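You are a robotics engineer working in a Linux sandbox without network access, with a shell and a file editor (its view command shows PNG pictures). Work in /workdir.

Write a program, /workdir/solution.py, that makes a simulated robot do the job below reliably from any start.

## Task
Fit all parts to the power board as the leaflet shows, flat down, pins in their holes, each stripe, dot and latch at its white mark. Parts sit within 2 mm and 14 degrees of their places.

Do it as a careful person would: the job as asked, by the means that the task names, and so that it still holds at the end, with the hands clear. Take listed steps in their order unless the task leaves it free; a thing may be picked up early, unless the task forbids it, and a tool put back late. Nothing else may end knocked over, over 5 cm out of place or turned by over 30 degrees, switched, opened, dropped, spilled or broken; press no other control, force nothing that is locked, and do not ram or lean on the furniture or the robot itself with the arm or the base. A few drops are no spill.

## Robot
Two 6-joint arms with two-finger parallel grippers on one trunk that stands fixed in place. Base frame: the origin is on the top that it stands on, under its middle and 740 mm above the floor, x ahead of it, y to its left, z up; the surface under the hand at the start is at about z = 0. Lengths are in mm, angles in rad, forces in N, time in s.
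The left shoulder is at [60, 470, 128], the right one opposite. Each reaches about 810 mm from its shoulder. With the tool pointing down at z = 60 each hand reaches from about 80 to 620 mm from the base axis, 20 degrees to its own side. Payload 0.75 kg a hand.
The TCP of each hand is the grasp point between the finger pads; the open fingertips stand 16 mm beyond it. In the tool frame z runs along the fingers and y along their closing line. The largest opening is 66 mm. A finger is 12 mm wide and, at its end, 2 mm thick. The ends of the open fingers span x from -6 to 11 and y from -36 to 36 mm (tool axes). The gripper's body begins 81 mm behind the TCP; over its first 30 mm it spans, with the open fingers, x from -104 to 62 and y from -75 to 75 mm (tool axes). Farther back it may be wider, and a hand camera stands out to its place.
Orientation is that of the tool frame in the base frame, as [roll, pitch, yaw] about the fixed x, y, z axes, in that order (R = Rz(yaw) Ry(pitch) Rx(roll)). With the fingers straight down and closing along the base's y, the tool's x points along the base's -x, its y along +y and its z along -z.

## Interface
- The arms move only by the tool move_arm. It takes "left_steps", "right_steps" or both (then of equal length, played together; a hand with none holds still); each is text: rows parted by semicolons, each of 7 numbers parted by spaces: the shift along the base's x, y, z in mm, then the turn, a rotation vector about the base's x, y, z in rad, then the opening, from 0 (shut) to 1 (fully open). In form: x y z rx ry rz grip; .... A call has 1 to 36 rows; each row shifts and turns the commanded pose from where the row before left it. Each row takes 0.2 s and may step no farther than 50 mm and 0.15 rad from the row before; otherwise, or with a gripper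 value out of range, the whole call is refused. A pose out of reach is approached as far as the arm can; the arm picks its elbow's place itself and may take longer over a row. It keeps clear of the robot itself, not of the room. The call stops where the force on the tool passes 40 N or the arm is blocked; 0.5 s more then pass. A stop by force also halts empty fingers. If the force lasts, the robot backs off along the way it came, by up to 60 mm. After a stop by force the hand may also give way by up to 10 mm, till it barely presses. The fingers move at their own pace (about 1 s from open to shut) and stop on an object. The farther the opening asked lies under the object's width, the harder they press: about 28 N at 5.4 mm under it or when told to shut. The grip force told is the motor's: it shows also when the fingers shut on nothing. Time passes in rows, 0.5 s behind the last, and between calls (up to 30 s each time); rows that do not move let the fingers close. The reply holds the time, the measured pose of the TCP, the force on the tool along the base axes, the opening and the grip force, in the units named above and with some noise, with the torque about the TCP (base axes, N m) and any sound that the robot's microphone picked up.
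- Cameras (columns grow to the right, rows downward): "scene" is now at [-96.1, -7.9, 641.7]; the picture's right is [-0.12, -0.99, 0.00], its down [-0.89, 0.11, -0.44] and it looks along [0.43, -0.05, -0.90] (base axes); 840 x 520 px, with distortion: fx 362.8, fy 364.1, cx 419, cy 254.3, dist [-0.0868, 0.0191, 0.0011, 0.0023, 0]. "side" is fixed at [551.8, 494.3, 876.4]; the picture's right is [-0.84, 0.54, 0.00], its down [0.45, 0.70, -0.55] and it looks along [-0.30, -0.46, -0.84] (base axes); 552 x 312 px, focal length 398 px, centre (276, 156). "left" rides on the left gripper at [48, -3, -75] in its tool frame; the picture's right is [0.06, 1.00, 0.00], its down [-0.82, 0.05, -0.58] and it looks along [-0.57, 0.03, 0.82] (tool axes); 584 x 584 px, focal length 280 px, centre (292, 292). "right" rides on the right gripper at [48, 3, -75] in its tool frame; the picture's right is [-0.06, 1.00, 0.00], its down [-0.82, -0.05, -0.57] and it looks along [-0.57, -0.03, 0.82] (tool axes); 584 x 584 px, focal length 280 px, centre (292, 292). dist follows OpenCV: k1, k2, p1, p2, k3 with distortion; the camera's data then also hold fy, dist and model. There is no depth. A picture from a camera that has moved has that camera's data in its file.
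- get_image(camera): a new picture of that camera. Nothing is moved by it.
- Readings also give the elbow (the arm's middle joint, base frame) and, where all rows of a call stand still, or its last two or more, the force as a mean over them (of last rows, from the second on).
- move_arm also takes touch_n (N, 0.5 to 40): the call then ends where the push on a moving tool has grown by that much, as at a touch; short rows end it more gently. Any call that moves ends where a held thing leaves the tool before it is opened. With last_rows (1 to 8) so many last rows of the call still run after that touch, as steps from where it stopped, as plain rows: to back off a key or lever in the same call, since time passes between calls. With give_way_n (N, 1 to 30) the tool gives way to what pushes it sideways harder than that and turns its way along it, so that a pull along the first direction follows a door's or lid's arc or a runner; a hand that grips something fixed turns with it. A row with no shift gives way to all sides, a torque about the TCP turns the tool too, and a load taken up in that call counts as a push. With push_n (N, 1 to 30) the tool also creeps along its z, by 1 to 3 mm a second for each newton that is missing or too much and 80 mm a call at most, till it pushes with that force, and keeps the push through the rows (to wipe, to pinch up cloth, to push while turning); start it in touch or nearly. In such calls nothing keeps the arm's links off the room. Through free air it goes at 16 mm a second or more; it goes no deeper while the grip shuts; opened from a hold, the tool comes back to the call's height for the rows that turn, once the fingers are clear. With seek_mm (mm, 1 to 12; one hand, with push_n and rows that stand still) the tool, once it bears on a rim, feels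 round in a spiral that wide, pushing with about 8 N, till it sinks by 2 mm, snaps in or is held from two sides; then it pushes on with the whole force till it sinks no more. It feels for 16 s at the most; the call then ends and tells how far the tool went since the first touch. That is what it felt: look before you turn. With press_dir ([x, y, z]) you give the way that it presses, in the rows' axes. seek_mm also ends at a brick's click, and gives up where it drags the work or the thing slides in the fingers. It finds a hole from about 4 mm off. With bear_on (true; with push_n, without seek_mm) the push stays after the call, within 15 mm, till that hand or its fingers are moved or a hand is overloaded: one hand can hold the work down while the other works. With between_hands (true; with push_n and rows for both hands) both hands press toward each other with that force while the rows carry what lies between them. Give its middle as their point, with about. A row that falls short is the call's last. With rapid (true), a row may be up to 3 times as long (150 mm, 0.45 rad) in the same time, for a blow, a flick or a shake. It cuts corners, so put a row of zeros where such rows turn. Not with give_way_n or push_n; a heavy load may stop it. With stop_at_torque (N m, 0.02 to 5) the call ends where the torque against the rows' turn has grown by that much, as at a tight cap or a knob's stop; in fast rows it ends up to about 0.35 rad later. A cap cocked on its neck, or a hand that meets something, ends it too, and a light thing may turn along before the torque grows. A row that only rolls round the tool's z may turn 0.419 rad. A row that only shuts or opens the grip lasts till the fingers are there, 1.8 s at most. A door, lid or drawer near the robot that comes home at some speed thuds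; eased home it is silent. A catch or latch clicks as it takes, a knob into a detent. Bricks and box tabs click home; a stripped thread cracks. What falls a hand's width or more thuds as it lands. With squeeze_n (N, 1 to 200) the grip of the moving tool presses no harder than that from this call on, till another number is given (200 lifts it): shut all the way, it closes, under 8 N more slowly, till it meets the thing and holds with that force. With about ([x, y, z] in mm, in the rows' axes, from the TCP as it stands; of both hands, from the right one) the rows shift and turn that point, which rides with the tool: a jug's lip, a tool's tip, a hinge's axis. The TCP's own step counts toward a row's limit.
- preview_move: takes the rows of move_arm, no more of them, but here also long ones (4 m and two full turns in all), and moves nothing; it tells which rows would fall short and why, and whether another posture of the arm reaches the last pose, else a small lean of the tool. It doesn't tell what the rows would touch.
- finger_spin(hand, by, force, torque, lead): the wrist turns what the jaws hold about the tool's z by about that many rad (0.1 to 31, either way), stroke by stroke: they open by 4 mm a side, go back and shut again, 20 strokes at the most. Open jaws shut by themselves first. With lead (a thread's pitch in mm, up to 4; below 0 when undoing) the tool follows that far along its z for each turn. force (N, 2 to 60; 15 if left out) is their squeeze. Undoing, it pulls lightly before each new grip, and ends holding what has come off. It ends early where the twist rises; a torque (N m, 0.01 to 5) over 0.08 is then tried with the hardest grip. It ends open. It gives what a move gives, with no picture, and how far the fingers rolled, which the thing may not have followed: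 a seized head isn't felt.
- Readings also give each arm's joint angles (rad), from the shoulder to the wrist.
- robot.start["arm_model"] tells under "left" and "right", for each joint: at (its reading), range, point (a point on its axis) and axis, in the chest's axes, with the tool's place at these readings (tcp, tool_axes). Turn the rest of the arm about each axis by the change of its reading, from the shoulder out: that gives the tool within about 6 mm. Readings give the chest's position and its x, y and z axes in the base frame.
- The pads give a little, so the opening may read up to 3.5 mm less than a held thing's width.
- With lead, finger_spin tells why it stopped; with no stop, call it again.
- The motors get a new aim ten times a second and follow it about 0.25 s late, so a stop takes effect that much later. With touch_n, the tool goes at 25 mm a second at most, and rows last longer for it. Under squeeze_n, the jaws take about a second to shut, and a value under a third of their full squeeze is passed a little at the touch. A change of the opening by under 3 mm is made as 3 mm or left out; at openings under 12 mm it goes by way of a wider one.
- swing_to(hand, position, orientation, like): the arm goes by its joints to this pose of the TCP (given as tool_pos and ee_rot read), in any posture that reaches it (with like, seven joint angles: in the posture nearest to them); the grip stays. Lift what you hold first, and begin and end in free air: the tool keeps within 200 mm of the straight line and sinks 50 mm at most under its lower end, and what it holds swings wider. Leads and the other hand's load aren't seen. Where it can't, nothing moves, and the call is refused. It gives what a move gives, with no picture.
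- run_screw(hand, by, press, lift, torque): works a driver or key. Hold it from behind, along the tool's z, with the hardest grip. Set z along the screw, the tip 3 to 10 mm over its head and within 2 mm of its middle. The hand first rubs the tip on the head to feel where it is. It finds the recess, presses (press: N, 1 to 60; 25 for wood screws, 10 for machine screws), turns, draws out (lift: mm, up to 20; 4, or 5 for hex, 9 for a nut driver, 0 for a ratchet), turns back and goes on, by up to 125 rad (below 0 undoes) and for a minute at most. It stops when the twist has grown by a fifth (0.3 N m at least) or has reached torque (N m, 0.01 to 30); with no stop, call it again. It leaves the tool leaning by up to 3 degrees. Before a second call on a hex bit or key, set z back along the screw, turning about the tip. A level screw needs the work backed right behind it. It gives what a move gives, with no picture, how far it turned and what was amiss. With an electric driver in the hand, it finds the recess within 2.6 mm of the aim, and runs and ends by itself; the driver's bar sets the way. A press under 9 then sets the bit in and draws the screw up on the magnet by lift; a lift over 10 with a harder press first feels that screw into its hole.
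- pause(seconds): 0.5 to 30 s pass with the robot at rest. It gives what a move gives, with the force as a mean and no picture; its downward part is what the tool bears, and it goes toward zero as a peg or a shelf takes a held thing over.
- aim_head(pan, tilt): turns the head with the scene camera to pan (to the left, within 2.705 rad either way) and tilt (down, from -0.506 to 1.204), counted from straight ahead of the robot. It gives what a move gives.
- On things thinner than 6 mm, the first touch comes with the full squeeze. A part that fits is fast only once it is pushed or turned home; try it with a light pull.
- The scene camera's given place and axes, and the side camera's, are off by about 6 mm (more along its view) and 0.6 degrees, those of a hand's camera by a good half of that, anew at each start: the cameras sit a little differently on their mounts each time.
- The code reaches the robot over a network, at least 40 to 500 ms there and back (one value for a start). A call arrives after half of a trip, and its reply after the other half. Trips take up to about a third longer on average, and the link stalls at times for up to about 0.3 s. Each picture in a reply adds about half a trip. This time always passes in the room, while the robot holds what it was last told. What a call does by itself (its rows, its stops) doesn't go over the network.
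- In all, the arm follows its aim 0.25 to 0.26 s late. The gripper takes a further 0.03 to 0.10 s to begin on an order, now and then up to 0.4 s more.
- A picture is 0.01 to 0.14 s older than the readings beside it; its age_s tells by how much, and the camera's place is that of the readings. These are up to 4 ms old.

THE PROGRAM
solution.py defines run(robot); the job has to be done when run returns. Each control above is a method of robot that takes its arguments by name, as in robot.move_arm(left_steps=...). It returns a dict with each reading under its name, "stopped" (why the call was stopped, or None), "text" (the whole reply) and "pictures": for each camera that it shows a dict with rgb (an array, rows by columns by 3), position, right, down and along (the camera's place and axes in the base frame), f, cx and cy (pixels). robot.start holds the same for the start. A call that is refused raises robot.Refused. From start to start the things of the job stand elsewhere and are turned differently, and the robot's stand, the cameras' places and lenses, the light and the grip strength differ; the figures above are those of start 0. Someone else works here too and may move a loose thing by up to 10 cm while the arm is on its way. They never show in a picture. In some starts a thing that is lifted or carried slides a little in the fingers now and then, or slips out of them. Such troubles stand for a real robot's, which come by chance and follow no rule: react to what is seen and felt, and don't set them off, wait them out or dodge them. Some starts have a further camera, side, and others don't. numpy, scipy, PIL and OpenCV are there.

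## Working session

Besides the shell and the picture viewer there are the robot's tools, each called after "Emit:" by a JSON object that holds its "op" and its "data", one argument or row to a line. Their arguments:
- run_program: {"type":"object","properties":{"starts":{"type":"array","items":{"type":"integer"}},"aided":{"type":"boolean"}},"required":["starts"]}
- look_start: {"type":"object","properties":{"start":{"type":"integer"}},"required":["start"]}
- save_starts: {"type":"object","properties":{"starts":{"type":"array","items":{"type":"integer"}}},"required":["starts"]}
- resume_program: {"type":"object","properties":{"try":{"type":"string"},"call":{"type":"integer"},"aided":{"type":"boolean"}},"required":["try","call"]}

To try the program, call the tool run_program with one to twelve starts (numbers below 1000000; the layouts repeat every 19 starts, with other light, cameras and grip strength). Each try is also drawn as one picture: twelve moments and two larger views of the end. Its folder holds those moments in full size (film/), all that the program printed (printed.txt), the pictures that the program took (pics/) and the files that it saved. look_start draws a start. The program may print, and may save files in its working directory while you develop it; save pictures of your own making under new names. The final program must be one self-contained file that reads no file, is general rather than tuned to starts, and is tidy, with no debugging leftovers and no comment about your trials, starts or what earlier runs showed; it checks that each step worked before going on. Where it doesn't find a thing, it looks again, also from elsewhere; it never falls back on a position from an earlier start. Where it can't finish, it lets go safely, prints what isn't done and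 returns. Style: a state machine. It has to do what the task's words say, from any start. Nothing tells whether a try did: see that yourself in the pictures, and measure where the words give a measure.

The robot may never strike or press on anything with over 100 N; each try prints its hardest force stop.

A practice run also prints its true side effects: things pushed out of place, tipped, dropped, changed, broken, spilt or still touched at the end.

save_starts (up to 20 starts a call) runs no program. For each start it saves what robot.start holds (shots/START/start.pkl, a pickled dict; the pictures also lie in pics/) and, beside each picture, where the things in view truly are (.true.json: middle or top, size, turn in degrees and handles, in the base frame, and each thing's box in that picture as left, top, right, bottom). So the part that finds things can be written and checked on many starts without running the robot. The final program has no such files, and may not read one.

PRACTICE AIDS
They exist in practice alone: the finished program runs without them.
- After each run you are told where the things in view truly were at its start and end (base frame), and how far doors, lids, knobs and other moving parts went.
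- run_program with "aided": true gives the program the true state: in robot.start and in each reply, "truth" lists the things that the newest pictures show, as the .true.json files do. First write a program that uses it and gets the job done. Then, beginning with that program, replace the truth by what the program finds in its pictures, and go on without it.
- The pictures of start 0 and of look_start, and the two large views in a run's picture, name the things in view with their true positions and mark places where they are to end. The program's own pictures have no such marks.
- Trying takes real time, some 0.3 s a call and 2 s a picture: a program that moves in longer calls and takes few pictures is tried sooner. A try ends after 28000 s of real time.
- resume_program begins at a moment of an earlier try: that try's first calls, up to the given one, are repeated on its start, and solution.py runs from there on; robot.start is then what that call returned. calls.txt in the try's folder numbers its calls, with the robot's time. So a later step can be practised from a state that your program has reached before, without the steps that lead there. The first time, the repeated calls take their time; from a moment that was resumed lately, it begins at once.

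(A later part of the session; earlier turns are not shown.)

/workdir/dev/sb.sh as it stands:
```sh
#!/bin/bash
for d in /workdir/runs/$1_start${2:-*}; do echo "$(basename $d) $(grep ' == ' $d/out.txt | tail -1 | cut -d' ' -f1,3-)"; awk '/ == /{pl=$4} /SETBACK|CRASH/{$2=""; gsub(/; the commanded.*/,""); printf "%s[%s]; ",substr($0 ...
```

Emit:
{"op": "run_program", "data": {
  "starts": [50,51,52,53,54,55,56,57,58,60,63,65]
}}

```text
start 50: the program ran to its end; ended at 2493 s after 1500 calls; force stops 0; side effects: sk cloth was pushed out of place; picture: runs/026_start50/film.png
truly, at the start (base frame, mm): power board middle [360.0, -40.0, 19.0], turned -90.0 degrees; mains connector middle [158.0, 118.0, 5.0], turned 34.0 degrees; output connector middle [485.0, -382.0, 13.0], turned 128.0 degrees; backlight connector middle [194.0, -311.0, 9.0], turned 120.0 degrees; relay middle [247.0, 42.0, 18.0], turned 114.0 degrees; drum choke middle [219.0, -242.0, 14.0], turned 2.0 degrees; film capacitor middle [164.0, 177.0, 6.0], turned -72.0 degrees; film capacitor middle [510.0, 220.0, 14.0], turned -97.0 degrees; line choke middle [298.0, 301.0, 8.0], turned 16.0 degrees; small transformer middle [520.0, 33.0, 11.0], turned 121.0 degrees; large transformer middle [477.0, 140.0, 25.0], turned -158.0 degrees; small capacitor middle [267.0, -410.0, 7.0], turned -45.0 degrees; small capacitor middle [465.0, -107.0, 14.0], turned -154.0 degrees; small capacitor middle [360.0, -369.0, 8.0], turned -178.0 degrees; small capacitor middle [526.0, -315.0, 7.0], turned 179.0 degrees; heat sink middle [401.0, 310.0, 9.0], turned 24.0 degrees
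truly, at the end (base frame, mm): power board middle [360.0, -39.0, 19.0], turned -90.0 degrees; mains connector middle [309.0, 61.0, 28.0], turned -90.0 degrees; output connector middle [393.0, -144.0, 28.0], turned -180.0 degrees; backlight connector middle [329.0, -143.0, 28.0], turned -179.0 degrees; relay middle [366.0, 20.0, 30.0], turned -90.0 degrees; drum choke middle [310.0, -66.0, 30.0], turned 90.0 degrees; film capacitor middle [412.0, 20.0, 32.0], turned 90.0 degrees; film capacitor middle [352.0, 60.0, 32.0], turned 90.0 degrees; line choke middle [400.0, 60.0, 33.0], turned -90.0 degrees; small transformer middle [314.0, 19.0, 31.0], turned -90.0 degrees; large transformer middle [358.0, -65.0, 35.0], turned -90.0 degrees; small capacitor middle [309.0, -109.0, 32.0], turned 90.0 degrees; small capacitor middle [411.0, -108.0, 32.0], turned -93.0 degrees; small capacitor middle [344.0, -108.0, 32.0], turned 93.0 degrees; small capacitor middle [377.0, -108.0, 32.0], turned -89.0 degrees; heat sink middle [344.0, -23.0, 38.0], turned -89.0 degrees
All parts are fitted.
fitted 17 setbacks 13.5 cpu 165 rss 268

start 51: the program ran to its end; ended at 2544 s after 1552 calls; force stops 0; side effects: none; picture: runs/026_start51/film.png
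truly, at the start (base frame, mm): power board middle [360.0, -40.0, 19.0], turned -90.0 degrees; mains connector middle [218.0, 197.0, 13.0], turned 149.0 degrees; output connector middle [486.0, -383.0, 6.0], turned 0.0 degrees; backlight connector middle [299.0, -404.0, 5.0], turned -6.0 degrees; relay middle [177.0, 80.0, 10.0], turned 43.0 degrees; drum choke middle [173.0, -188.0, 7.0], turned 5.0 degrees; film capacitor middle [203.0, 281.0, 11.0], turned -128.0 degrees; film capacitor middle [319.0, 300.0, 12.0], turned -166.0 degrees; line choke middle [355.0, 195.0, 23.0], turned -90.0 degrees; small transformer middle [483.0, 152.0, 20.0], turned -56.0 degrees; large transformer middle [491.0, 89.0, 23.0], turned 71.0 degrees; small capacitor middle [222.0, -418.0, 7.0], turned -43.0 degrees; small capacitor middle [401.0, -207.0, 23.0], turned 180.0 degrees; small capacitor middle [322.0, -275.0, 23.0], turned 31.0 degrees; small capacitor middle [499.0, -259.0, 14.0], turned 131.0 degrees; heat sink middle [438.0, 304.0, 9.0], turned 48.0 degrees
truly, at the end (base frame, mm): power board middle [359.0, -40.0, 19.0], turned -90.0 degrees; mains connector middle [308.0, 59.0, 28.0], turned -90.0 degrees; output connector middle [390.0, -145.0, 28.0], turned 180.0 degrees; backlight connector middle [326.0, -145.0, 28.0], turned -180.0 degrees; relay middle [365.0, 19.0, 30.0], turned -91.0 degrees; drum choke middle [308.0, -66.0, 30.0], turned 90.0 degrees; film capacitor middle [411.0, 19.0, 32.0], turned -90.0 degrees; film capacitor middle [352.0, 58.0, 32.0], turned 89.0 degrees; line choke middle [399.0, 58.0, 33.0], turned 90.0 degrees; small transformer middle [313.0, 18.0, 31.0], turned -91.0 degrees; large transformer middle [356.0, -67.0, 35.0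], turned -90.0 degrees; small capacitor middle [307.0, -110.0, 32.0], turned 92.0 degrees; small capacitor middle [409.0, -110.0, 32.0], turned -92.0 degrees; small capacitor middle [375.0, -109.0, 32.0], turned -90.0 degrees; small capacitor middle [341.0, -109.0, 32.0], turned 92.0 degrees; heat sink middle [343.0, -24.0, 38.0], turned -90.0 degrees
All parts are fitted.
fitted 17 setbacks 13.5 cpu 178 rss 262

start 52: the program ran to its end; ended at 3473 s after 2058 calls; force stops 0; side effects: none; picture: runs/026_start52/film.png
truly, at the start (base frame, mm): power board middle [360.0, -40.0, 19.0], turned -90.0 degrees; mains connector middle [200.0, 254.0, 8.0], turned 65.0 degrees; output connector middle [491.0, -369.0, 5.0], turned -179.0 degrees; backlight connector middle [273.0, -425.0, 5.0], turned -140.0 degrees; relay middle [223.0, -3.0, 18.0], turned 128.0 degrees; drum choke middle [230.0, -120.0, 14.0], turned -127.0 degrees; film capacitor middle [240.0, -56.0, 14.0], turned 12.0 degrees; film capacitor middle [473.0, 285.0, 13.0], turned -86.0 degrees; line choke middle [421.0, 195.0, 23.0], turned -46.0 degrees; small transformer middle [483.0, 42.0, 19.0], turned 46.0 degrees; large transformer middle [440.0, 141.0, 25.0], turned -90.0 degrees; small capacitor middle [188.0, -347.0, 6.0], turned 87.0 degrees; small capacitor middle [413.0, -227.0, 23.0], turned -151.0 degrees; small capacitor middle [369.0, -323.0, 23.0], turned 135.0 degrees; small capacitor middle [440.0, -383.0, 7.0], turned 22.0 degrees; heat sink middle [440.0, 251.0, 28.0], turned 0.0 degrees
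truly, at the end (base frame, mm): power board middle [359.0, -40.0, 19.0], turned -90.0 degrees; mains connector middle [309.0, 59.0, 28.0], turned -90.0 degrees; output connector middle [392.0, -144.0, 28.0], turned -180.0 degrees; backlight connector middle [328.0, -144.0, 28.0], turned 180.0 degrees; relay middle [365.0, 20.0, 30.0], turned -90.0 degrees; drum choke middle [310.0, -67.0, 30.0], turned 95.0 degrees; film capacitor middle [351.0, 59.0, 32.0], turned 90.0 degrees; film capacitor middle [411.0, 21.0, 32.0], turned 90.0 degrees; line choke middle [399.0, 59.0, 33.0], turned 90.0 degrees; small transformer middle [314.0, 17.0, 31.0], turned -90.0 degrees; large transformer middle [357.0, -66.0, 35.0], turned -90.0 degrees; small capacitor middle [342.0, -109.0, 32.0], turned 89.0 degrees; small capacitor middle [410.0, -109.0, 32.0], turned -94.0 degrees; small capacitor middle [377.0, -109.0, 32.0], turned -90.0 degrees; small capacitor middle [309.0, -109.0, 32.0], turned 92.0 degrees; heat sink middle [438.0, 252.0, 28.0], turned 0.0 degrees
fitted 14 setbacks 22.0 cpu 187 rss 269

start 53: the program ran to its end; ended at 2852 s after 1903 calls; force stops 0; side effects: none; picture: runs/026_start53/film.png
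truly, at the start (base frame, mm): power board middle [310.0, 10.0, 19.0], turned -90.0 degrees; mains connector middle [115.0, 285.0, 5.0], turned 80.0 degrees; output connector middle [446.0, -217.0, 13.0], turned 136.0 degrees; backlight connector middle [230.0, -366.0, 5.0], turned 120.0 degrees; relay middle [82.0, 136.0, 10.0], turned -62.0 degrees; drum choke middle [173.0, -105.0, 14.0], turned -12.0 degrees; film capacitor middle [212.0, 344.0, 10.0], turned -115.0 degrees; film capacitor middle [428.0, 348.0, 12.0], turned 169.0 degrees; line choke middle [350.0, 359.0, 8.0], turned -170.0 degrees; small transformer middle [448.0, 52.0, 19.0], turned 7.0 degrees; large transformer middle [435.0, 134.0, 23.0], turned 139.0 degrees; small capacitor middle [152.0, -309.0, 6.0], turned -150.0 degrees; small capacitor middle [473.0, 97.0, 6.0], turned -13.0 degrees; small capacitor middle [369.0, -333.0, 7.0], turned 168.0 degrees; small capacitor middle [270.0, -283.0, 23.0], turned 0.0 degrees; heat sink middle [459.0, 256.0, 17.0], turned -152.0 degrees
truly, at the end (base frame, mm): power board middle [311.0, 10.0, 19.0], turned -90.0 degrees; mains connector middle [259.0, 109.0, 28.0], turned -89.0 degrees; output connector middle [343.0, -95.0, 28.0], turned -180.0 degrees; backlight connector middle [279.0, -95.0, 28.0], turned 180.0 degrees; relay middle [317.0, 69.0, 30.0], turned -89.0 degrees; drum choke middle [261.0, -17.0, 30.0], turned -91.0 degrees; film capacitor middle [302.0, 109.0, 32.0], turned -90.0 degrees; film capacitor middle [363.0, 70.0, 32.0], turned 91.0 degrees; line choke middle [351.0, 109.0, 33.0], turned 91.0 degrees; small transformer middle [264.0, 68.0, 31.0], turned -90.0 degrees; large transformer middle [309.0, -17.0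, 35.0], turned -90.0 degrees; small capacitor middle [260.0, -60.0, 32.0], turned 86.0 degrees; small capacitor middle [362.0, -60.0, 32.0], turned -88.0 degrees; small capacitor middle [294.0, -60.0, 32.0], turned 91.0 degrees; small capacitor middle [328.0, -60.0, 32.0], turned -87.0 degrees; heat sink middle [295.0, 25.0, 38.0], turned -90.0 degrees
All parts are fitted.
fitted 17 setbacks 17.5 cpu 189 rss 274

start 54: the program ran to its end; ended at 2484 s after 1395 calls; force stops 0; side effects: none; picture: runs/026_start54/film.png
truly, at the start (base frame, mm): power board middle [360.0, -40.0, 19.0], turned -90.0 degrees; mains connector middle [239.0, 139.0, 19.0], turned 177.0 degrees; output connector middle [490.0, -335.0, 13.0], turned 77.0 degrees; backlight connector middle [303.0, -400.0, 5.0], turned -27.0 degrees; relay middle [151.0, 76.0, 10.0], turned 161.0 degrees; drum choke middle [198.0, 41.0, 6.0], turned 173.0 degrees; film capacitor middle [243.0, -94.0, 14.0], turned 150.0 degrees; film capacitor middle [355.0, 249.0, 22.0], turned 0.0 degrees; line choke middle [362.0, 305.0, 8.0], turned 9.0 degrees; small transformer middle [478.0, -32.0, 19.0], turned -128.0 degrees; large transformer middle [479.0, -94.0, 23.0], turned 87.0 degrees; small capacitor middle [180.0, -265.0, 7.0], turned 7.0 degrees; small capacitor middle [355.0, -221.0, 22.0], turned -90.0 degrees; small capacitor middle [436.0, -376.0, 7.0], turned 92.0 degrees; small capacitor middle [519.0, -277.0, 8.0], turned -90.0 degrees; heat sink middle [440.0, 251.0, 28.0], turned 0.0 degrees
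truly, at the end (base frame, mm): power board middle [361.0, -39.0, 19.0], turned -90.0 degrees; mains connector middle [310.0, 60.0, 28.0], turned -90.0 degrees; output connector middle [393.0, -143.0, 28.0], turned -180.0 degrees; backlight connector middle [329.0, -143.0, 28.0], turned -180.0 degrees; relay middle [367.0, 21.0, 30.0], turned -90.0 degrees; drum choke middle [311.0, -65.0, 30.0], turned -96.0 degrees; film capacitor middle [353.0, 60.0, 32.0], turned 90.0 degrees; film capacitor middle [413.0, 20.0, 32.0], turned 89.0 degrees; line choke middle [401.0, 60.0, 33.0], turned 90.0 degrees; small transformer middle [315.0, 19.0, 31.0], turned -90.0 degrees; large transformer middle [359.0, -65.0, 35.0], turned -90.0 degrees; small capacitor middle [343.0, -108.0, 32.0], turned 85.0 degrees; small capacitor middle [412.0, -108.0, 32.0], turned -88.0 degrees; small capacitor middle [309.0, -109.0, 32.0], turned 90.0 degrees; small capacitor middle [377.0, -109.0, 32.0], turned -90.0 degrees; heat sink middle [345.0, -24.0, 38.0], turned -90.0 degrees
All parts are fitted.
fitted 17 setbacks 9.0 cpu 170 rss 270

start 55: the program ran to its end; ended at 2816 s after 1583 calls; force stops 0; side effects: none; picture: runs/026_start55/film.png
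truly, at the start (base frame, mm): power board middle [265.0, 16.0, 19.0], turned -22.0 degrees; mains connector middle [236.0, 186.0, 19.0], turned -180.0 degrees; output connector middle [334.0, -316.0, 7.0], turned 174.0 degrees; backlight connector middle [175.0, -341.0, 5.0], turned 15.0 degrees; relay middle [117.0, 216.0, 10.0], turned 107.0 degrees; drum choke middle [220.0, -171.0, 20.0], turned -90.0 degrees; film capacitor middle [176.0, 286.0, 14.0], turned -77.0 degrees; film capacitor middle [305.0, 299.0, 22.0], turned 0.0 degrees; line choke middle [305.0, 245.0, 23.0], turned -90.0 degrees; small transformer middle [470.0, 73.0, 10.0], turned 0.0 degrees; large transformer middle [390.0, 191.0, 25.0], turned -90.0 degrees; small capacitor middle [168.0, -270.0, 14.0], turned 30.0 degrees; small capacitor middle [305.0, -171.0, 22.0], turned -90.0 degrees; small capacitor middle [388.0, -224.0, 23.0], turned 0.0 degrees; small capacitor middle [255.0, -270.0, 23.0], turned -37.0 degrees; heat sink middle [456.0, 306.0, 17.0], turned -92.0 degrees
truly, at the end (base frame, mm): power board middle [262.0, 16.0, 19.0], turned -22.0 degrees; mains connector middle [151.0, 7.0, 28.0], turned -22.0 degrees; output connector middle [371.0, 6.0, 28.0], turned -112.0 degrees; backlight connector middle [347.0, -53.0, 28.0], turned -112.0 degrees; relay middle [209.0, 44.0, 30.0], turned -22.0 degrees; drum choke middle [267.0, -41.0, 30.0], turned 158.0 degrees; film capacitor middle [168.0, 46.0, 32.0], turned 158.0 degrees; film capacitor middle [226.0, 86.0, 32.0], turned -23.0 degrees; line choke middle [186.0, 90.0, 33.0], turned 158.0 degrees; small transformer middle [192.0, -5.0, 31.0], turned -22.0 degrees; large transformer middle [286.0, 4.0, 35.0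], turned -22.0 degrees; small capacitor middle [306.0, -57.0, 32.0], turned 161.0 degrees; small capacitor middle [346.0, 37.0, 32.0], turned -18.0 degrees; small capacitor middle [333.0, 6.0, 32.0], turned -23.0 degrees; small capacitor middle [319.0, -26.0, 32.0], turned 157.0 degrees; heat sink middle [241.0, 7.0, 38.0], turned -22.0 degrees
All parts are fitted.
fitted 17 setbacks 13.0 cpu 190 rss 264

start 56: the program ran to its end; ended at 2322 s after 1572 calls; force stops 0; side effects: none; picture: runs/026_start56/film.png
truly, at the start (base frame, mm): power board middle [310.0, 10.0, 19.0], turned -90.0 degrees; mains connector middle [221.0, 299.0, 18.0], turned -90.0 degrees; output connector middle [453.0, -226.0, 13.0], turned -159.0 degrees; backlight connector middle [60.0, -253.0, 5.0], turned -67.0 degrees; relay middle [194.0, 150.0, 18.0], turned -89.0 degrees; drum choke middle [199.0, 40.0, 15.0], turned -45.0 degrees; film capacitor middle [98.0, 212.0, 6.0], turned -146.0 degrees; film capacitor middle [446.0, 255.0, 14.0], turned 5.0 degrees; line choke middle [305.0, 245.0, 23.0], turned -90.0 degrees; small transformer middle [471.0, 39.0, 13.0], turned 101.0 degrees; large transformer middle [446.0, 209.0, 23.0], turned -107.0 degrees; small capacitor middle [91.0, -216.0, 7.0], turned 20.0 degrees; small capacitor middle [474.0, -183.0, 7.0], turned 0.0 degrees; small capacitor middle [442.0, -292.0, 14.0], turned 91.0 degrees; small capacitor middle [278.0, -325.0, 6.0], turned 175.0 degrees; heat sink middle [463.0, 318.0, 16.0], turned -88.0 degrees
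truly, at the end (base frame, mm): power board middle [311.0, 12.0, 19.0], turned -90.0 degrees; mains connector middle [260.0, 111.0, 28.0], turned -90.0 degrees; output connector middle [343.0, -92.0, 28.0], turned -180.0 degrees; backlight connector middle [279.0, -92.0, 28.0], turned 180.0 degrees; relay middle [317.0, 72.0, 30.0], turned -89.0 degrees; drum choke middle [262.0, -14.0, 30.0], turned -90.0 degrees; film capacitor middle [363.0, 71.0, 32.0], turned -90.0 degrees; film capacitor middle [304.0, 110.0, 32.0], turned 90.0 degrees; line choke middle [351.0, 110.0, 33.0], turned 90.0 degrees; small transformer middle [266.0, 70.0, 31.0], turned -91.0 degrees; large transformer middle [309.0, -14.0, 35.0], turned -90.0 degrees; small capacitor middle [294.0, -58.0, 32.0], turned 91.0 degrees; small capacitor middle [362.0, -57.0, 32.0], turned -90.0 degrees; small capacitor middle [329.0, -57.0, 32.0], turned -90.0 degrees; small capacitor middle [260.0, -57.0, 32.0], turned 89.0 degrees; heat sink middle [296.0, 27.0, 38.0], turned -90.0 degrees
All parts are fitted.
fitted 17 setbacks 14.0 cpu 178 rss 267

start 57: the program ran to its end; ended at 2068 s after 1499 calls; force stops 0; side effects: none; picture: runs/026_start57/film.png
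truly, at the start (base frame, mm): power board middle [310.0, 10.0, 19.0], turned -90.0 degrees; mains connector middle [134.0, 234.0, 5.0], turned -56.0 degrees; output connector middle [430.0, -327.0, 6.0], turned 178.0 degrees; backlight connector middle [94.0, -184.0, 5.0], turned -18.0 degrees; relay middle [70.0, 115.0, 10.0], turned -26.0 degrees; drum choke middle [164.0, -52.0, 14.0], turned -81.0 degrees; film capacitor middle [164.0, 124.0, 14.0], turned -134.0 degrees; film capacitor middle [314.0, 336.0, 9.0], turned -1.0 degrees; line choke middle [305.0, 245.0, 23.0], turned -90.0 degrees; small transformer middle [305.0, 191.0, 21.0], turned 90.0 degrees; large transformer middle [441.0, 122.0, 23.0], turned 29.0 degrees; small capacitor middle [173.0, -351.0, 7.0], turned 9.0 degrees; small capacitor middle [471.0, -191.0, 13.0], turned 84.0 degrees; small capacitor middle [447.0, -260.0, 15.0], turned 3.0 degrees; small capacitor middle [317.0, -327.0, 6.0], turned -163.0 degrees; heat sink middle [390.0, 301.0, 28.0], turned 0.0 degrees
truly, at the end (base frame, mm): power board middle [310.0, 10.0, 19.0], turned -90.0 degrees; mains connector middle [260.0, 110.0, 28.0], turned -90.0 degrees; output connector middle [343.0, -93.0, 28.0], turned -180.0 degrees; backlight connector middle [279.0, -93.0, 28.0], turned -180.0 degrees; relay middle [316.0, 70.0, 30.0], turned -90.0 degrees; drum choke middle [261.0, -15.0, 30.0], turned -94.0 degrees; film capacitor middle [302.0, 109.0, 32.0], turned -90.0 degrees; film capacitor middle [362.0, 70.0, 32.0], turned 90.0 degrees; line choke middle [350.0, 110.0, 33.0], turned -89.0 degrees; small transformer middle [264.0, 68.0, 31.0], turned -90.0 degrees; large transformer middle [309.0, -16.0, 35.0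], turned -90.0 degrees; small capacitor middle [259.0, -59.0, 32.0], turned 91.0 degrees; small capacitor middle [361.0, -59.0, 32.0], turned -94.0 degrees; small capacitor middle [327.0, -59.0, 32.0], turned -87.0 degrees; small capacitor middle [293.0, -59.0, 32.0], turned 87.0 degrees; heat sink middle [294.0, 26.0, 38.0], turned -90.0 degrees
All parts are fitted.
fitted 17 setbacks 11.5 cpu 165 rss 269

start 58: the program ran to its end; ended at 3212 s after 2069 calls; force stops 0; side effects: none; picture: runs/026_start58/film.png
truly, at the start (base frame, mm): power board middle [360.0, -40.0, 19.0], turned -90.0 degrees; mains connector middle [185.0, 190.0, 5.0], turned -109.0 degrees; output connector middle [441.0, -329.0, 18.0], turned -90.0 degrees; backlight connector middle [261.0, -451.0, 5.0], turned -168.0 degrees; relay middle [173.0, 120.0, 10.0], turned -78.0 degrees; drum choke middle [240.0, -36.0, 15.0], turned -97.0 degrees; film capacitor middle [202.0, 41.0, 10.0], turned 71.0 degrees; film capacitor middle [355.0, 249.0, 22.0], turned 0.0 degrees; line choke middle [355.0, 195.0, 23.0], turned -90.0 degrees; small transformer middle [326.0, 137.0, 21.0], turned -123.0 degrees; large transformer middle [490.0, 137.0, 24.0], turned 146.0 degrees; small capacitor middle [152.0, -369.0, 7.0], turned 24.0 degrees; small capacitor middle [499.0, -116.0, 14.0], turned 103.0 degrees; small capacitor middle [470.0, -369.0, 8.0], turned -180.0 degrees; small capacitor middle [515.0, -325.0, 12.0], turned 66.0 degrees; heat sink middle [484.0, 244.0, 27.0], turned 103.0 degrees
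truly, at the end (base frame, mm): power board middle [359.0, -39.0, 19.0], turned -90.0 degrees; mains connector middle [307.0, 61.0, 28.0], turned -90.0 degrees; output connector middle [391.0, -143.0, 28.0], turned -179.0 degrees; backlight connector middle [327.0, -143.0, 28.0], turned -179.0 degrees; relay middle [364.0, 21.0, 30.0], turned -90.0 degrees; drum choke middle [309.0, -65.0, 30.0], turned -80.0 degrees; film capacitor middle [350.0, 60.0, 32.0], turned 90.0 degrees; film capacitor middle [411.0, 21.0, 32.0], turned 90.0 degrees; line choke middle [398.0, 61.0, 33.0], turned 90.0 degrees; small transformer middle [313.0, 19.0, 31.0], turned -90.0 degrees; large transformer middle [357.0, -65.0, 35.0], turned -90.0 degrees; small capacitor middle [308.0, -108.0, 32.0], turned 93.0 degrees; small capacitor middle [410.0, -108.0, 32.0], turned -95.0 degrees; small capacitor middle [342.0, -108.0, 32.0], turned 90.0 degrees; small capacitor middle [376.0, -107.0, 32.0], turned -86.0 degrees; heat sink middle [343.0, -23.0, 38.0], turned -90.0 degrees
All parts are fitted.
fitted 17 setbacks 19.0 cpu 190 rss 303

start 60: the program ran to its end; ended at 3246 s after 1901 calls; force stops 0; side effects: none; picture: runs/026_start60/film.png
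truly, at the start (base frame, mm): power board middle [310.0, 10.0, 19.0], turned -90.0 degrees; mains connector middle [196.0, 336.0, 8.0], turned 179.0 degrees; output connector middle [312.0, -328.0, 6.0], turned 11.0 degrees; backlight connector middle [188.0, -410.0, 5.0], turned -10.0 degrees; relay middle [180.0, 195.0, 20.0], turned 35.0 degrees; drum choke middle [180.0, 36.0, 14.0], turned 37.0 degrees; film capacitor middle [155.0, 337.0, 10.0], turned 107.0 degrees; film capacitor middle [344.0, 260.0, 20.0], turned 177.0 degrees; line choke middle [305.0, 245.0, 23.0], turned -90.0 degrees; small transformer middle [438.0, -69.0, 19.0], turned -34.0 degrees; large transformer middle [438.0, 42.0, 23.0], turned 135.0 degrees; small capacitor middle [94.0, -193.0, 7.0], turned 110.0 degrees; small capacitor middle [357.0, -175.0, 23.0], turned -174.0 degrees; small capacitor middle [442.0, -292.0, 14.0], turned 45.0 degrees; small capacitor middle [364.0, -285.0, 23.0], turned -106.0 degrees; heat sink middle [314.0, 364.0, 9.0], turned 16.0 degrees
truly, at the end (base frame, mm): power board middle [309.0, 9.0, 19.0], turned -90.0 degrees; mains connector middle [259.0, 109.0, 28.0], turned -90.0 degrees; output connector middle [341.0, -96.0, 28.0], turned 180.0 degrees; backlight connector middle [276.0, -95.0, 28.0], turned 180.0 degrees; relay middle [316.0, 68.0, 30.0], turned -91.0 degrees; drum choke middle [259.0, -17.0, 30.0], turned 88.0 degrees; film capacitor middle [362.0, 68.0, 32.0], turned 90.0 degrees; film capacitor middle [302.0, 107.0, 32.0], turned 89.0 degrees; line choke middle [350.0, 107.0, 33.0], turned 90.0 degrees; small transformer middle [263.0, 67.0, 31.0], turned -91.0 degrees; large transformer middle [307.0, -17.0, 35.0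], turned -90.0 degrees; small capacitor middle [292.0, -60.0, 32.0], turned 93.0 degrees; small capacitor middle [359.0, -60.0, 32.0], turned -92.0 degrees; small capacitor middle [258.0, -60.0, 32.0], turned 94.0 degrees; small capacitor middle [326.0, -61.0, 32.0], turned -88.0 degrees; heat sink middle [293.0, 24.0, 38.0], turned -90.0 degrees
All parts are fitted.
fitted 17 setbacks 17.0 cpu 194 rss 271

start 63: the program ran to its end; ended at 2360 s after 1318 calls; force stops 0; side effects: none; picture: runs/026_start63/film.png
truly, at the start (base frame, mm): power board middle [360.0, -40.0, 19.0], turned -90.0 degrees; mains connector middle [245.0, 66.0, 13.0], turned -43.0 degrees; output connector middle [488.0, -375.0, 5.0], turned -166.0 degrees; backlight connector middle [230.0, -267.0, 18.0], turned -24.0 degrees; relay middle [227.0, 115.0, 18.0], turned 12.0 degrees; drum choke middle [225.0, -124.0, 14.0], turned 81.0 degrees; film capacitor middle [161.0, 87.0, 6.0], turned -166.0 degrees; film capacitor middle [468.0, 286.0, 13.0], turned 30.0 degrees; line choke middle [355.0, 195.0, 23.0], turned -90.0 degrees; small transformer middle [458.0, 145.0, 21.0], turned -54.0 degrees; large transformer middle [484.0, 68.0, 23.0], turned -105.0 degrees; small capacitor middle [234.0, -371.0, 6.0], turned 30.0 degrees; small capacitor middle [355.0, -221.0, 22.0], turned -90.0 degrees; small capacitor middle [481.0, -333.0, 17.0], turned 83.0 degrees; small capacitor middle [414.0, -336.0, 23.0], turned -180.0 degrees; heat sink middle [362.0, 285.0, 16.0], turned -180.0 degrees
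truly, at the end (base frame, mm): power board middle [359.0, -40.0, 19.0], turned -90.0 degrees; mains connector middle [308.0, 60.0, 28.0], turned -90.0 degrees; output connector middle [392.0, -144.0, 28.0], turned -180.0 degrees; backlight connector middle [328.0, -144.0, 28.0], turned 180.0 degrees; relay middle [365.0, 20.0, 30.0], turned -90.0 degrees; drum choke middle [309.0, -67.0, 30.0], turned 89.0 degrees; film capacitor middle [351.0, 59.0, 32.0], turned 90.0 degrees; film capacitor middle [411.0, 20.0, 32.0], turned -90.0 degrees; line choke middle [399.0, 59.0, 33.0], turned 93.0 degrees; small transformer middle [313.0, 18.0, 31.0], turned -89.0 degrees; large transformer middle [357.0, -66.0, 35.0], turned -90.0 degrees; small capacitor middle [308.0, -109.0, 32.0], turned 90.0 degrees; small capacitor middle [411.0, -109.0, 32.0], turned -87.0 degrees; small capacitor middle [342.0, -109.0, 32.0], turned 87.0 degrees; small capacitor middle [376.0, -109.0, 32.0], turned -89.0 degrees; heat sink middle [343.0, -24.0, 38.0], turned -90.0 degrees
All parts are fitted.
fitted 17 setbacks 9.0 cpu 155 rss 269

start 65: the program ran to its end; ended at 2725 s after 1789 calls; force stops 0; side effects: none; picture: runs/026_start65/film.png
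truly, at the start (base frame, mm): power board middle [253.0, -42.0, 19.0], turned -159.0 degrees; mains connector middle [155.0, 126.0, 7.0], turned 93.0 degrees; output connector middle [324.0, -379.0, 6.0], turned 17.0 degrees; backlight connector middle [223.0, -409.0, 5.0], turned 8.0 degrees; relay middle [50.0, 79.0, 10.0], turned 26.0 degrees; drum choke middle [145.0, -220.0, 6.0], turned -87.0 degrees; film capacitor middle [152.0, 273.0, 11.0], turned 0.0 degrees; film capacitor middle [390.0, 301.0, 12.0], turned -174.0 degrees; line choke middle [470.0, 259.0, 12.0], turned 94.0 degrees; small transformer middle [453.0, 128.0, 19.0], turned -13.0 degrees; large transformer middle [390.0, 141.0, 25.0], turned -90.0 degrees; small capacitor middle [94.0, -291.0, 7.0], turned 17.0 degrees; small capacitor middle [451.0, -15.0, 14.0], turned -108.0 degrees; small capacitor middle [281.0, -366.0, 11.0], turned 172.0 degrees; small capacitor middle [470.0, -323.0, 10.0], turned -140.0 degrees; heat sink middle [354.0, 307.0, 9.0], turned -20.0 degrees
truly, at the end (base frame, mm): power board middle [252.0, -42.0, 19.0], turned -159.0 degrees; mains connector middle [327.0, 41.0, 28.0], turned -159.0 degrees; output connector middle [167.0, -110.0, 28.0], turned 112.0 degrees; backlight connector middle [144.0, -50.0, 28.0], turned 111.0 degrees; relay middle [311.0, -27.0, 30.0], turned -159.0 degrees; drum choke middle [211.0, -5.0, 30.0], turned -159.0 degrees; film capacitor middle [327.0, -70.0, 32.0], turned -159.0 degrees; film capacitor middle [341.0, 0.0, 32.0], turned -157.0 degrees; line choke middle [359.0, -44.0, 33.0], turned 22.0 degrees; small transformer middle [290.0, 21.0, 31.0], turned -159.0 degrees; large transformer middle [227.0, -50.0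, 35.0], turned -159.0 degrees; small capacitor middle [206.0, -115.0, 32.0], turned -158.0 degrees; small capacitor middle [195.0, -83.0, 32.0], turned -158.0 degrees; small capacitor middle [182.0, -52.0, 32.0], turned 20.0 degrees; small capacitor middle [170.0, -19.0, 32.0], turned 21.0 degrees; heat sink middle [262.0, -22.0, 38.0], turned -159.0 degrees
All parts are fitted.
fitted 17 setbacks 17.5 cpu 263 rss 278
```

```bash
cd /workdir; cp -r src tmp/src_026
dev/sb.sh 026 | cut -c1-420
```

```text
026_start50 1499 finish Q1 t=2488 cpu=164 real=4809
1404 grasp the fingers did not get down[Q1]; 1481 review[Q1]; 
026_start51 1551 finish Q1 t=2538 cpu=178 real=5096
779 draw_out it slipped out[C2]; 781 recover stopped in row 1 (right hand): the held thing left the to[C2]; 1216 carry stopped in row 7 (right hand): the held thing left the too[C1]; 1533 review[Q1]; 
026_start52 2052 examine C1 t=3465 cpu=186 real=7493
1033 insert nodrop[C2]; 1193 insert nodrop[C3]; 1260 check nosit[C3]; 1693 stand nodrop[C1]; 1764 stand nodrop[C1]; 1767 carry the arm fell short[C1]; 1770 carry the arm fell short[C1]; 1773 carry the arm fell short[C1]; 1904 stand nodrop[C1]; 1977 stand nodrop[C1]; 
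026_start53 1902 finish Q1 t=2845 cpu=189 real=5848
971 check nosit[C2]; 1613 insert nodrop[Q1]; 1683 insert nodrop[Q1]; 1763 stand nodrop[Q1]; 1813 shun[Q1]; 1886 review[Q1]; 
026_start54 1394 finish C1 t=2477 cpu=170 real=4076
1341 review[Q1]; 1372 review[C1]; 
026_start55 1582 finish C3 t=2810 cpu=190 real=5542
823 insert nodrop[C3]; 967 grasp no free way[C5]; 1257 check nosit[D1]; 1356 review[Q1]; 1562 review[C3]; 
026_start56 1571 finish Q1 t=2319 cpu=178 real=4396
1130 check nosit[C5]; 1308 check nosit[C1]; 1549 review[Q1]; 
026_start57 1498 finish CN1 t=2064 cpu=165 real=3778
223 stand nodrop[CN2]; 1422 review[Q1]; 1480 review[CN1]; 
026_start58 2068 finish Q1 t=3208 cpu=190 real=6367
170 stand nodrop[CN1]; 513 insert nodrop[L2]; 586 insert nodrop[L2]; 699 insert nodrop[L2]; 768 insert nodrop[L2]; 1005 carry stopped in row 5 (left hand): the held thing left the tool[T1]; 1743 stand nodrop[C1]; 1812 stand nodrop[C1]; 2050 review[Q1]; 
026_start60 1900 finish Q1 t=3241 cpu=194 real=6635
435 stand nodrop[L2]; 506 stand nodrop[L2]; 634 stand nodrop[L2]; 703 stand nodrop[L2]; 1092 shun[T1]; 1406 check nosit[C4]; 1878 review[Q1]; 
026_start63 1317 finish Q1 t=2356 cpu=155 real=5163
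266 grasp it is not where it was[L2]; 1291 review[Q1]; 
026_start65 1788 finish L2 t=2720 cpu=263 real=5075
1402 check nosit[D1]; 1503 review[Q1]; 1528 shun[Q1]; 1540 shun[Q1]; 1552 shun[Q1]; 1565 shun[Q1]; 1578 shun[Q1]; 1590 shun[Q1]; 1603 shun[Q1]; 1615 shun[Q1]; 1627 shun[Q1]; 1664 review[Q1]; 1764 review[Q1]; 1788 review[L2]; 
```

View /workdir/runs/026_start50/film.png

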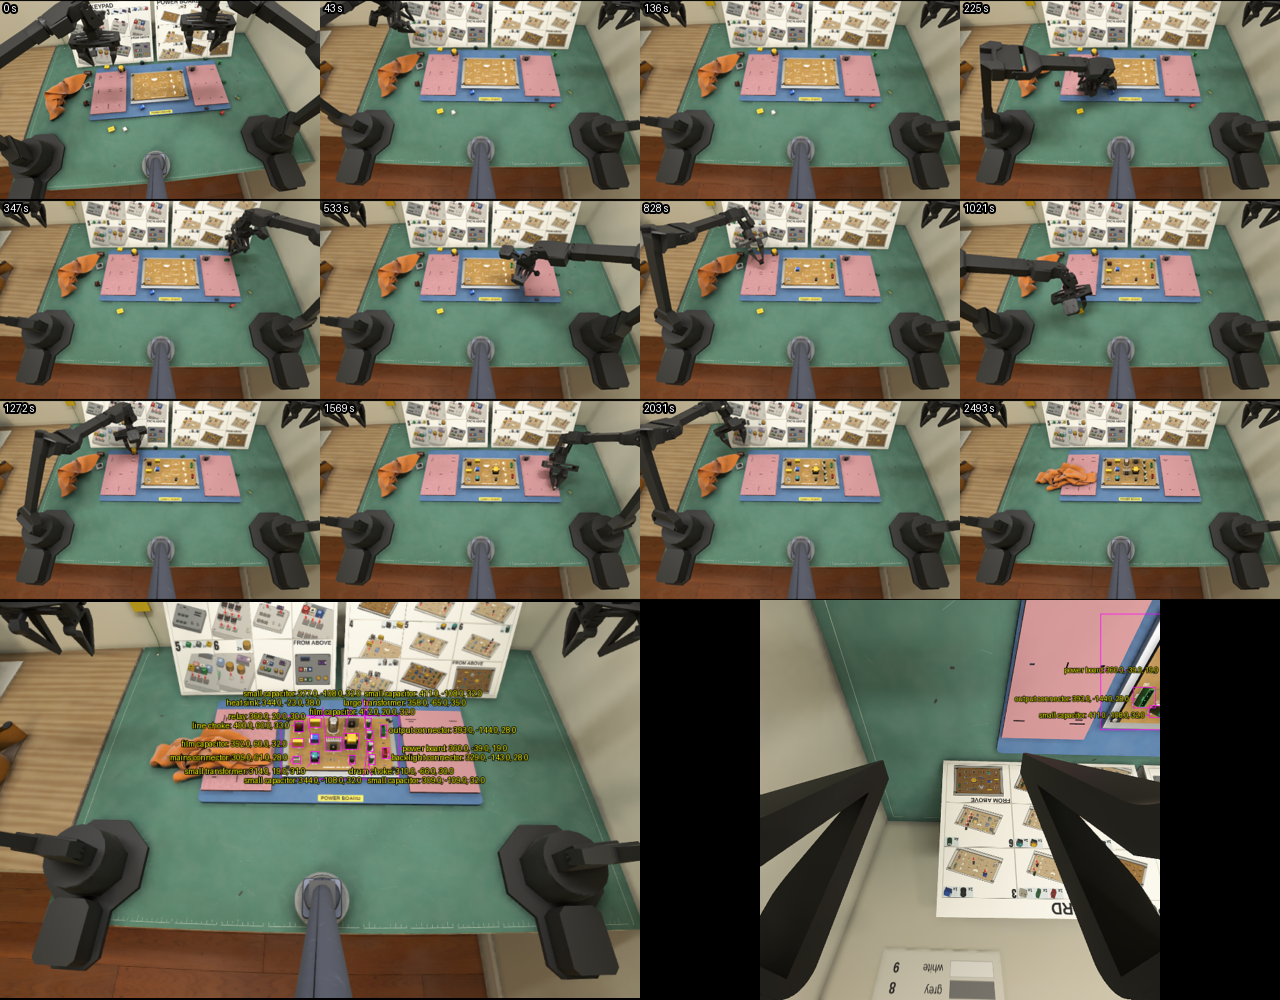

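```bash
cd /workdir/dev; export PYTHONPATH=.:$PYTHONPATH; awk '$1>=1388 && $1<=1462' ../runs/026_start50/out.txt | grep -v -E " lifted| board" | cut -c1-170; python3 rv.py 026_start50 half 1396 1399 1403 1410 1416 1419 1424 1429
```

```text
1389  opened 3.2 [ 1.2 -0.3  0. ] [ 3.8 -3.4  2.2] [ 1.   0.4  1.  -0.2 -0.8  0. ]
1391 == choose Q1 t=2303 cpu=150 real=4425
1391 == examine Q1 t=2303 cpu=150 real=4425
1397 examined heat sink q 1.2 tilt 84 [323.7 157.2  30.9] moved [ 3.9 -0.4  7.8] 54
1397 == grasp Q1 t=2316 cpu=151 real=4449
1397 plan left cost 6.0 rest 1 open 29.2 closing [0. 1. 0.] tilt 51
1399  sight q 0.7 [ 0.2 -0.5  0.  -0.   0.   2.3]
1401  sight q 0.3 [-0.5 -0.8  0.   0.   0.   0.3]
1403  arrived [ 1.9 -6.3 -5.5] [-1.3 -0.7  0.6] dz 8.2 [ 2.6  2.  15.3]
1404  sight q -1.3 [ 0.6  0.1  0.  -0.   0.  -0.8]
1404 SETBACK grasp the fingers did not get down
1404 == recover Q1 t=2326 cpu=151 real=4486
1406 == choose Q1 t=2330 cpu=151 real=4514
1406 == examine Q1 t=2330 cpu=151 real=4514
1412 examined heat sink q 3.3 tilt 94 [329.6 147.7  23.6] moved [ 5.9 -9.6 -7.4] 54
1412 == grasp Q1 t=2339 cpu=152 real=4528
1412 plan left cost 5.7 rest 1 open 45.0 closing [ 1. -0.  0.] tilt 50
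1415  sight q 2.6 [-0.1 -0.2 -0.  -0.1 -0.1 -0. ]
1417  sight q 2.3 [-0.1 -0.   0.  -0.1  0.   0.1]
1419  arrived [-0.3 -0.  -0.8] [-0.  -0.3  0. ] dz 0.8 [1.5 0.4 2.5]
1420  sight q 2.4 [ 0.1  0.  -0.1 -0.1  0.1 -0. ]
1421  shut 32.9 of 34.0 32.7
1421 == draw_out Q1 t=2356 cpu=153 real=4560
1422  draw 9.3 [ 0.5 -0.6 -5.6] 32.9
1422 == lift Q1 t=2358 cpu=153 real=4566
1424  hold q 4.4 [-0.9  0.2 -0.6 -0.8  1.5  0.2] open 32.9
1424   slip? q 4.4 [-1.1  0.2 -0.8 -1.   1.4  0.7] 
1424 == carry Q1 t=2360 cpu=153 real=4571
1424 carry cost 4.7 rest 1 [440.7 254.1  14. ]
1425 == stand Q1 t=2365 cpu=153 real=4576
1426  hold q 1.7 [-0.1  0.  -0.1  0.4 -2.8 -0.3] open 32.8
1426   slip? q 4.3 [-6.   0.1  6.8 -0.3 -0.7 -0.5] TAKEN
1426  miss [-1.4 -1.2 29.9 -1.2 -0.7  0.1] [ 1.4 -0.6  2.2]
1428  hold q 4.3 [-0.   0.1  0.1 -0.1  0.  -0.1] open 32.8
1428  miss [ 1.5 -2.1 18.5 -0.4 -0.5 -0.1] [-7.7  6.3  0.6]
1430  hold q 4.1 [-0.1  0.   0.  -0.  -0.3 -0. ] open 32.8
1430  miss [-0.6  0.4  7.  -0.8 -0.7  0. ] [ 2.2 -2.4  1.8]
1433  hold q 4.2 [-0.   0.   0.1  0.  -0.  -0. ] open 32.8
1433  miss [-0.8  0.2  5.3 -0.4 -0.9 -0.1] [ 3.9 -3.   6. ]
1435  hold q 4.2 [ 0.   0.   0.1  0.   0.1 -0.1] open 32.8
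1435  miss [-0.8  0.4  5.4 -0.3 -1.  -0.1] [ 2.3 -2.4  4.6]
1437  hold q 4.2 [-0.   0.   0.1  0.  -0.1 -0. ] open 32.8
1437  miss [-0.5 -0.7  3.8 -0.8 -1.1 -0. ] [ 0.8 -1.   1.4]
1439  hold q 4.2 [-0.1  0.   0.   0.  -0.3 -0. ] open 32.8
1439  miss [ 0.3  0.7  0.8 -1.  -0.9 -0.3] [-0.7 -3.2  5.1]
1439 in after 0 0 [ 0.9  1.  -0.8]
1442  opened 2.9 [-0.3 -0.2 -0.2] [ 4.1 -4.2  0.7] [-0.3  0.1  0.8  0.2 -0.5 -0. ]
1444 == choose Q1 t=2388 cpu=154 real=4646
1444 == examine Q1 t=2388 cpu=154 real=4646
1450 examined heat sink q 3.7 tilt 1 [440.7 257.8  30. ] moved [-0.3  0.8 -1. ] 2
1450 == grasp Q1 t=2399 cpu=155 real=4659
1450 plan left cost 0.0 final open 29.2 closing [-0. -1.  0.] tilt 1
1452  sight q 3.5 [ 0.1 -0.3  0.   0.  -0.1 -0. ]
1454  sight q 3.5 [-0.1  0.  -0.   0.  -0.1 -0.2]
1456  arrived [ 0.  -0.3  0.2] [-0.1  0.1 -0.1] dz -0.1 [ 0.7 -0.8  3.5]
1457  sight q 3.5 [-0.2  0.2 -0.  -0.  -0.   0.1]
1458  shut 16.2 of 18.2 33.4
1458 == draw_out Q1 t=2408 cpu=155 real=4672
1459  draw 8.7 [ 1.9 -1.1 -5. ] 16.2
1459 == lift Q1 t=2410 cpu=155 real=4677
1461  hold q 2.2 [-0.1  1.  -0.2  0.1 -0.1  0.3] open 16.2
1461   slip? q 2.4 [ 0.4  0.8 -1.3  0.3 -0.   0.3] 
1461 == carry Q1 t=2412 cpu=155 real=4680
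1461 carry cost 0.0 final [347.2 -21.6  24. ]
```

View /workdir/tmp/a.png

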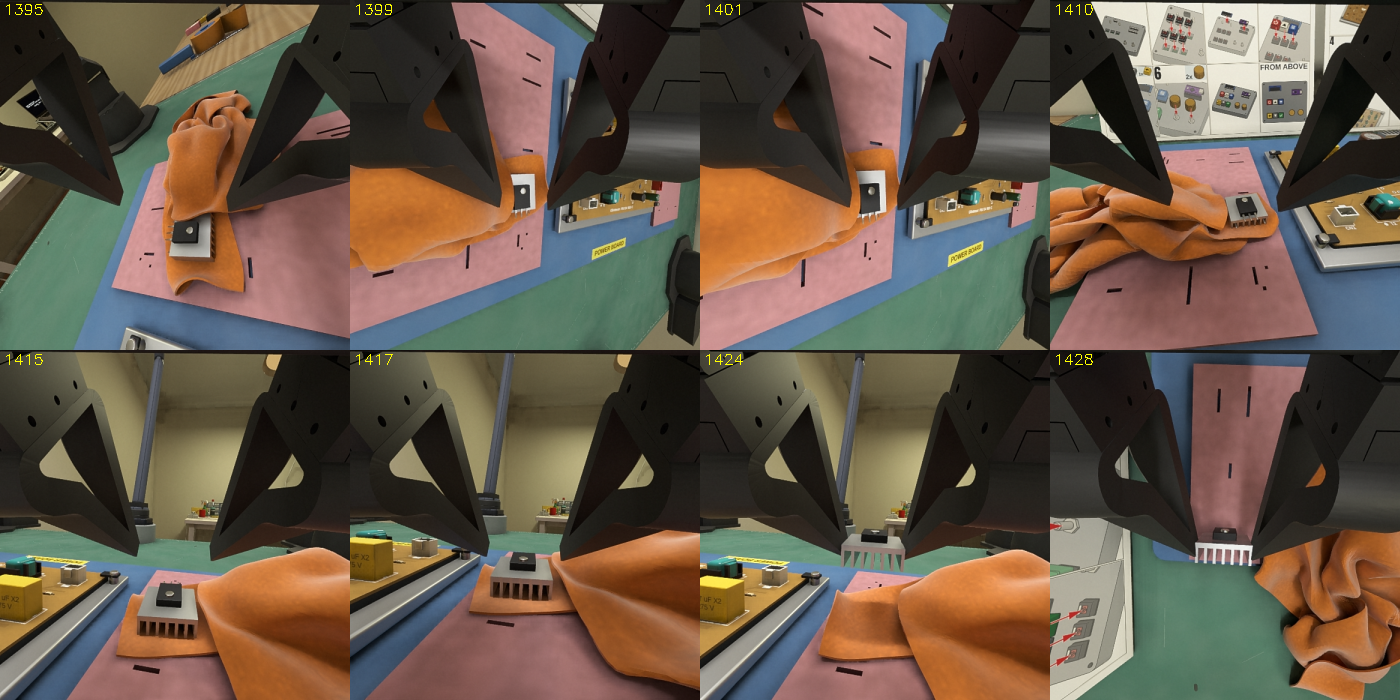

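```bash
cd /workdir/dev; export PYTHONPATH=.:$PYTHONPATH; awk '$1>=1355 && $1<=1391' ../runs/026_start50/out.txt | grep -v -E " lifted| board" | cut -c1-170; python3 rv.py 026_start50 half 1366 1368 1370 1372 1374 1378 1382 1385; grep -n "cloth" ../src/*.py | cut -c1-200
```

```text
1355  hold q 0.3 [ 0.1  0.  -0.1  0.2  0.2  0.1] open 16.2
1355  miss [-0.1 -0.4 -0.4 -0.2  0.2  0.5] [0.9 2.4 9.5]
1355 in after 0 0 [0. 0. 0.]
1358  opened 3.4 [ 0.8 -0.7  0. ] [ 0.4 -0.3 -0.9] [ 0.9 -0.1 -0.2 -0.5  0.5  0. ]
1360 == check D1 t=2245 cpu=147 real=4094
1363 CHECK D1 q 1.1 tight 1.2 [ 0.  -0.3 -0.2 -0.  -0.   0.3] [ 0.1 -0.3 -0.7 -0.3 -0.3  0.4]
1363 == choose D1 t=2250 cpu=147 real=4101
1363 == examine Q1 t=2250 cpu=147 real=4101
1370 examined heat sink q 2.6 tilt 90 [396.2 306.9   6.8] moved [-4.7 -7.2 -0.1] 3
1370 == grasp Q1 t=2269 cpu=149 real=4122
1370 plan left cost 8.8 rest 0 open 45.0 closing [-1.  0.  0.] tilt 1
1372  sight q 3.1 [-0.2 -0.1  0.   0.1 -0.2  0.1]
1374  sight q 3.2 [ 0.2 -0.1  0.   0.  -0.1  0. ]
1376  arrived [0.4 0.1 0.2] [ 0.1 -0.1  0.3] dz -0.2 [0.6 0.  3.7]
1377  sight q 3.9 [ 0.1  0.2  0.  -0.1 -0.2 -0. ]
1378  shut 34.3 of 34.0 32.6
1378 == draw_out Q1 t=2284 cpu=149 real=4198
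1379  draw 8.1 [ 0.8 -0.2 -5.2] 34.3
1379 == lift Q1 t=2285 cpu=149 real=4217
1381  hold q 3.9 [-0.3 -0.7 -0.3  0.1 -0.1 -0.2] open 34.3
1381   slip? q 3.9 [-0.2 -0.7 -0.5  0.2 -0.  -0.2] 
1381 == carry Q1 t=2287 cpu=150 real=4244
1381 carry cost 8.6 rest 0 [300.5 156.9  22.6]
1382 == set_down Q1 t=2292 cpu=150 real=4294
1383  hold q 2.6 [ 0.1  0.  -0.   0.2  1.2  0.3] open 34.3
1383  miss [ 0.1  0.7 39.4  0.3  1.1  0.2] [-4.6  5.5 -0.2]
1385  hold q 2.6 [ 0.1  0.  -0.1  0.1  0.8  0.3] open 34.3
1385  miss [ 0.1  0.3 13.8  0.2 -0.6 -0. ] [ 1.  -1.   3.5]
1387  down [ 2.7  0.4  2.5 -0.1 -2.   0.3] [ 2.8 -1.6 10. ]
1389  opened 3.2 [ 1.2 -0.3  0. ] [ 3.8 -3.4  2.2] [ 1.   0.4  1.  -0.2 -0.8  0. ]
1391 == choose Q1 t=2303 cpu=150 real=4425
1391 == examine Q1 t=2303 cpu=150 real=4425
../src/35_colours.py:14:    'board': (165, 122, 68), 'cloth': (180, 92, 40),
../src/55_survey.py:31:    is_pink = likelihood('foam') > sum(likelihood(colour) for colour in ('table', 'mat', 'paper', 'board', 'cloth'))
```

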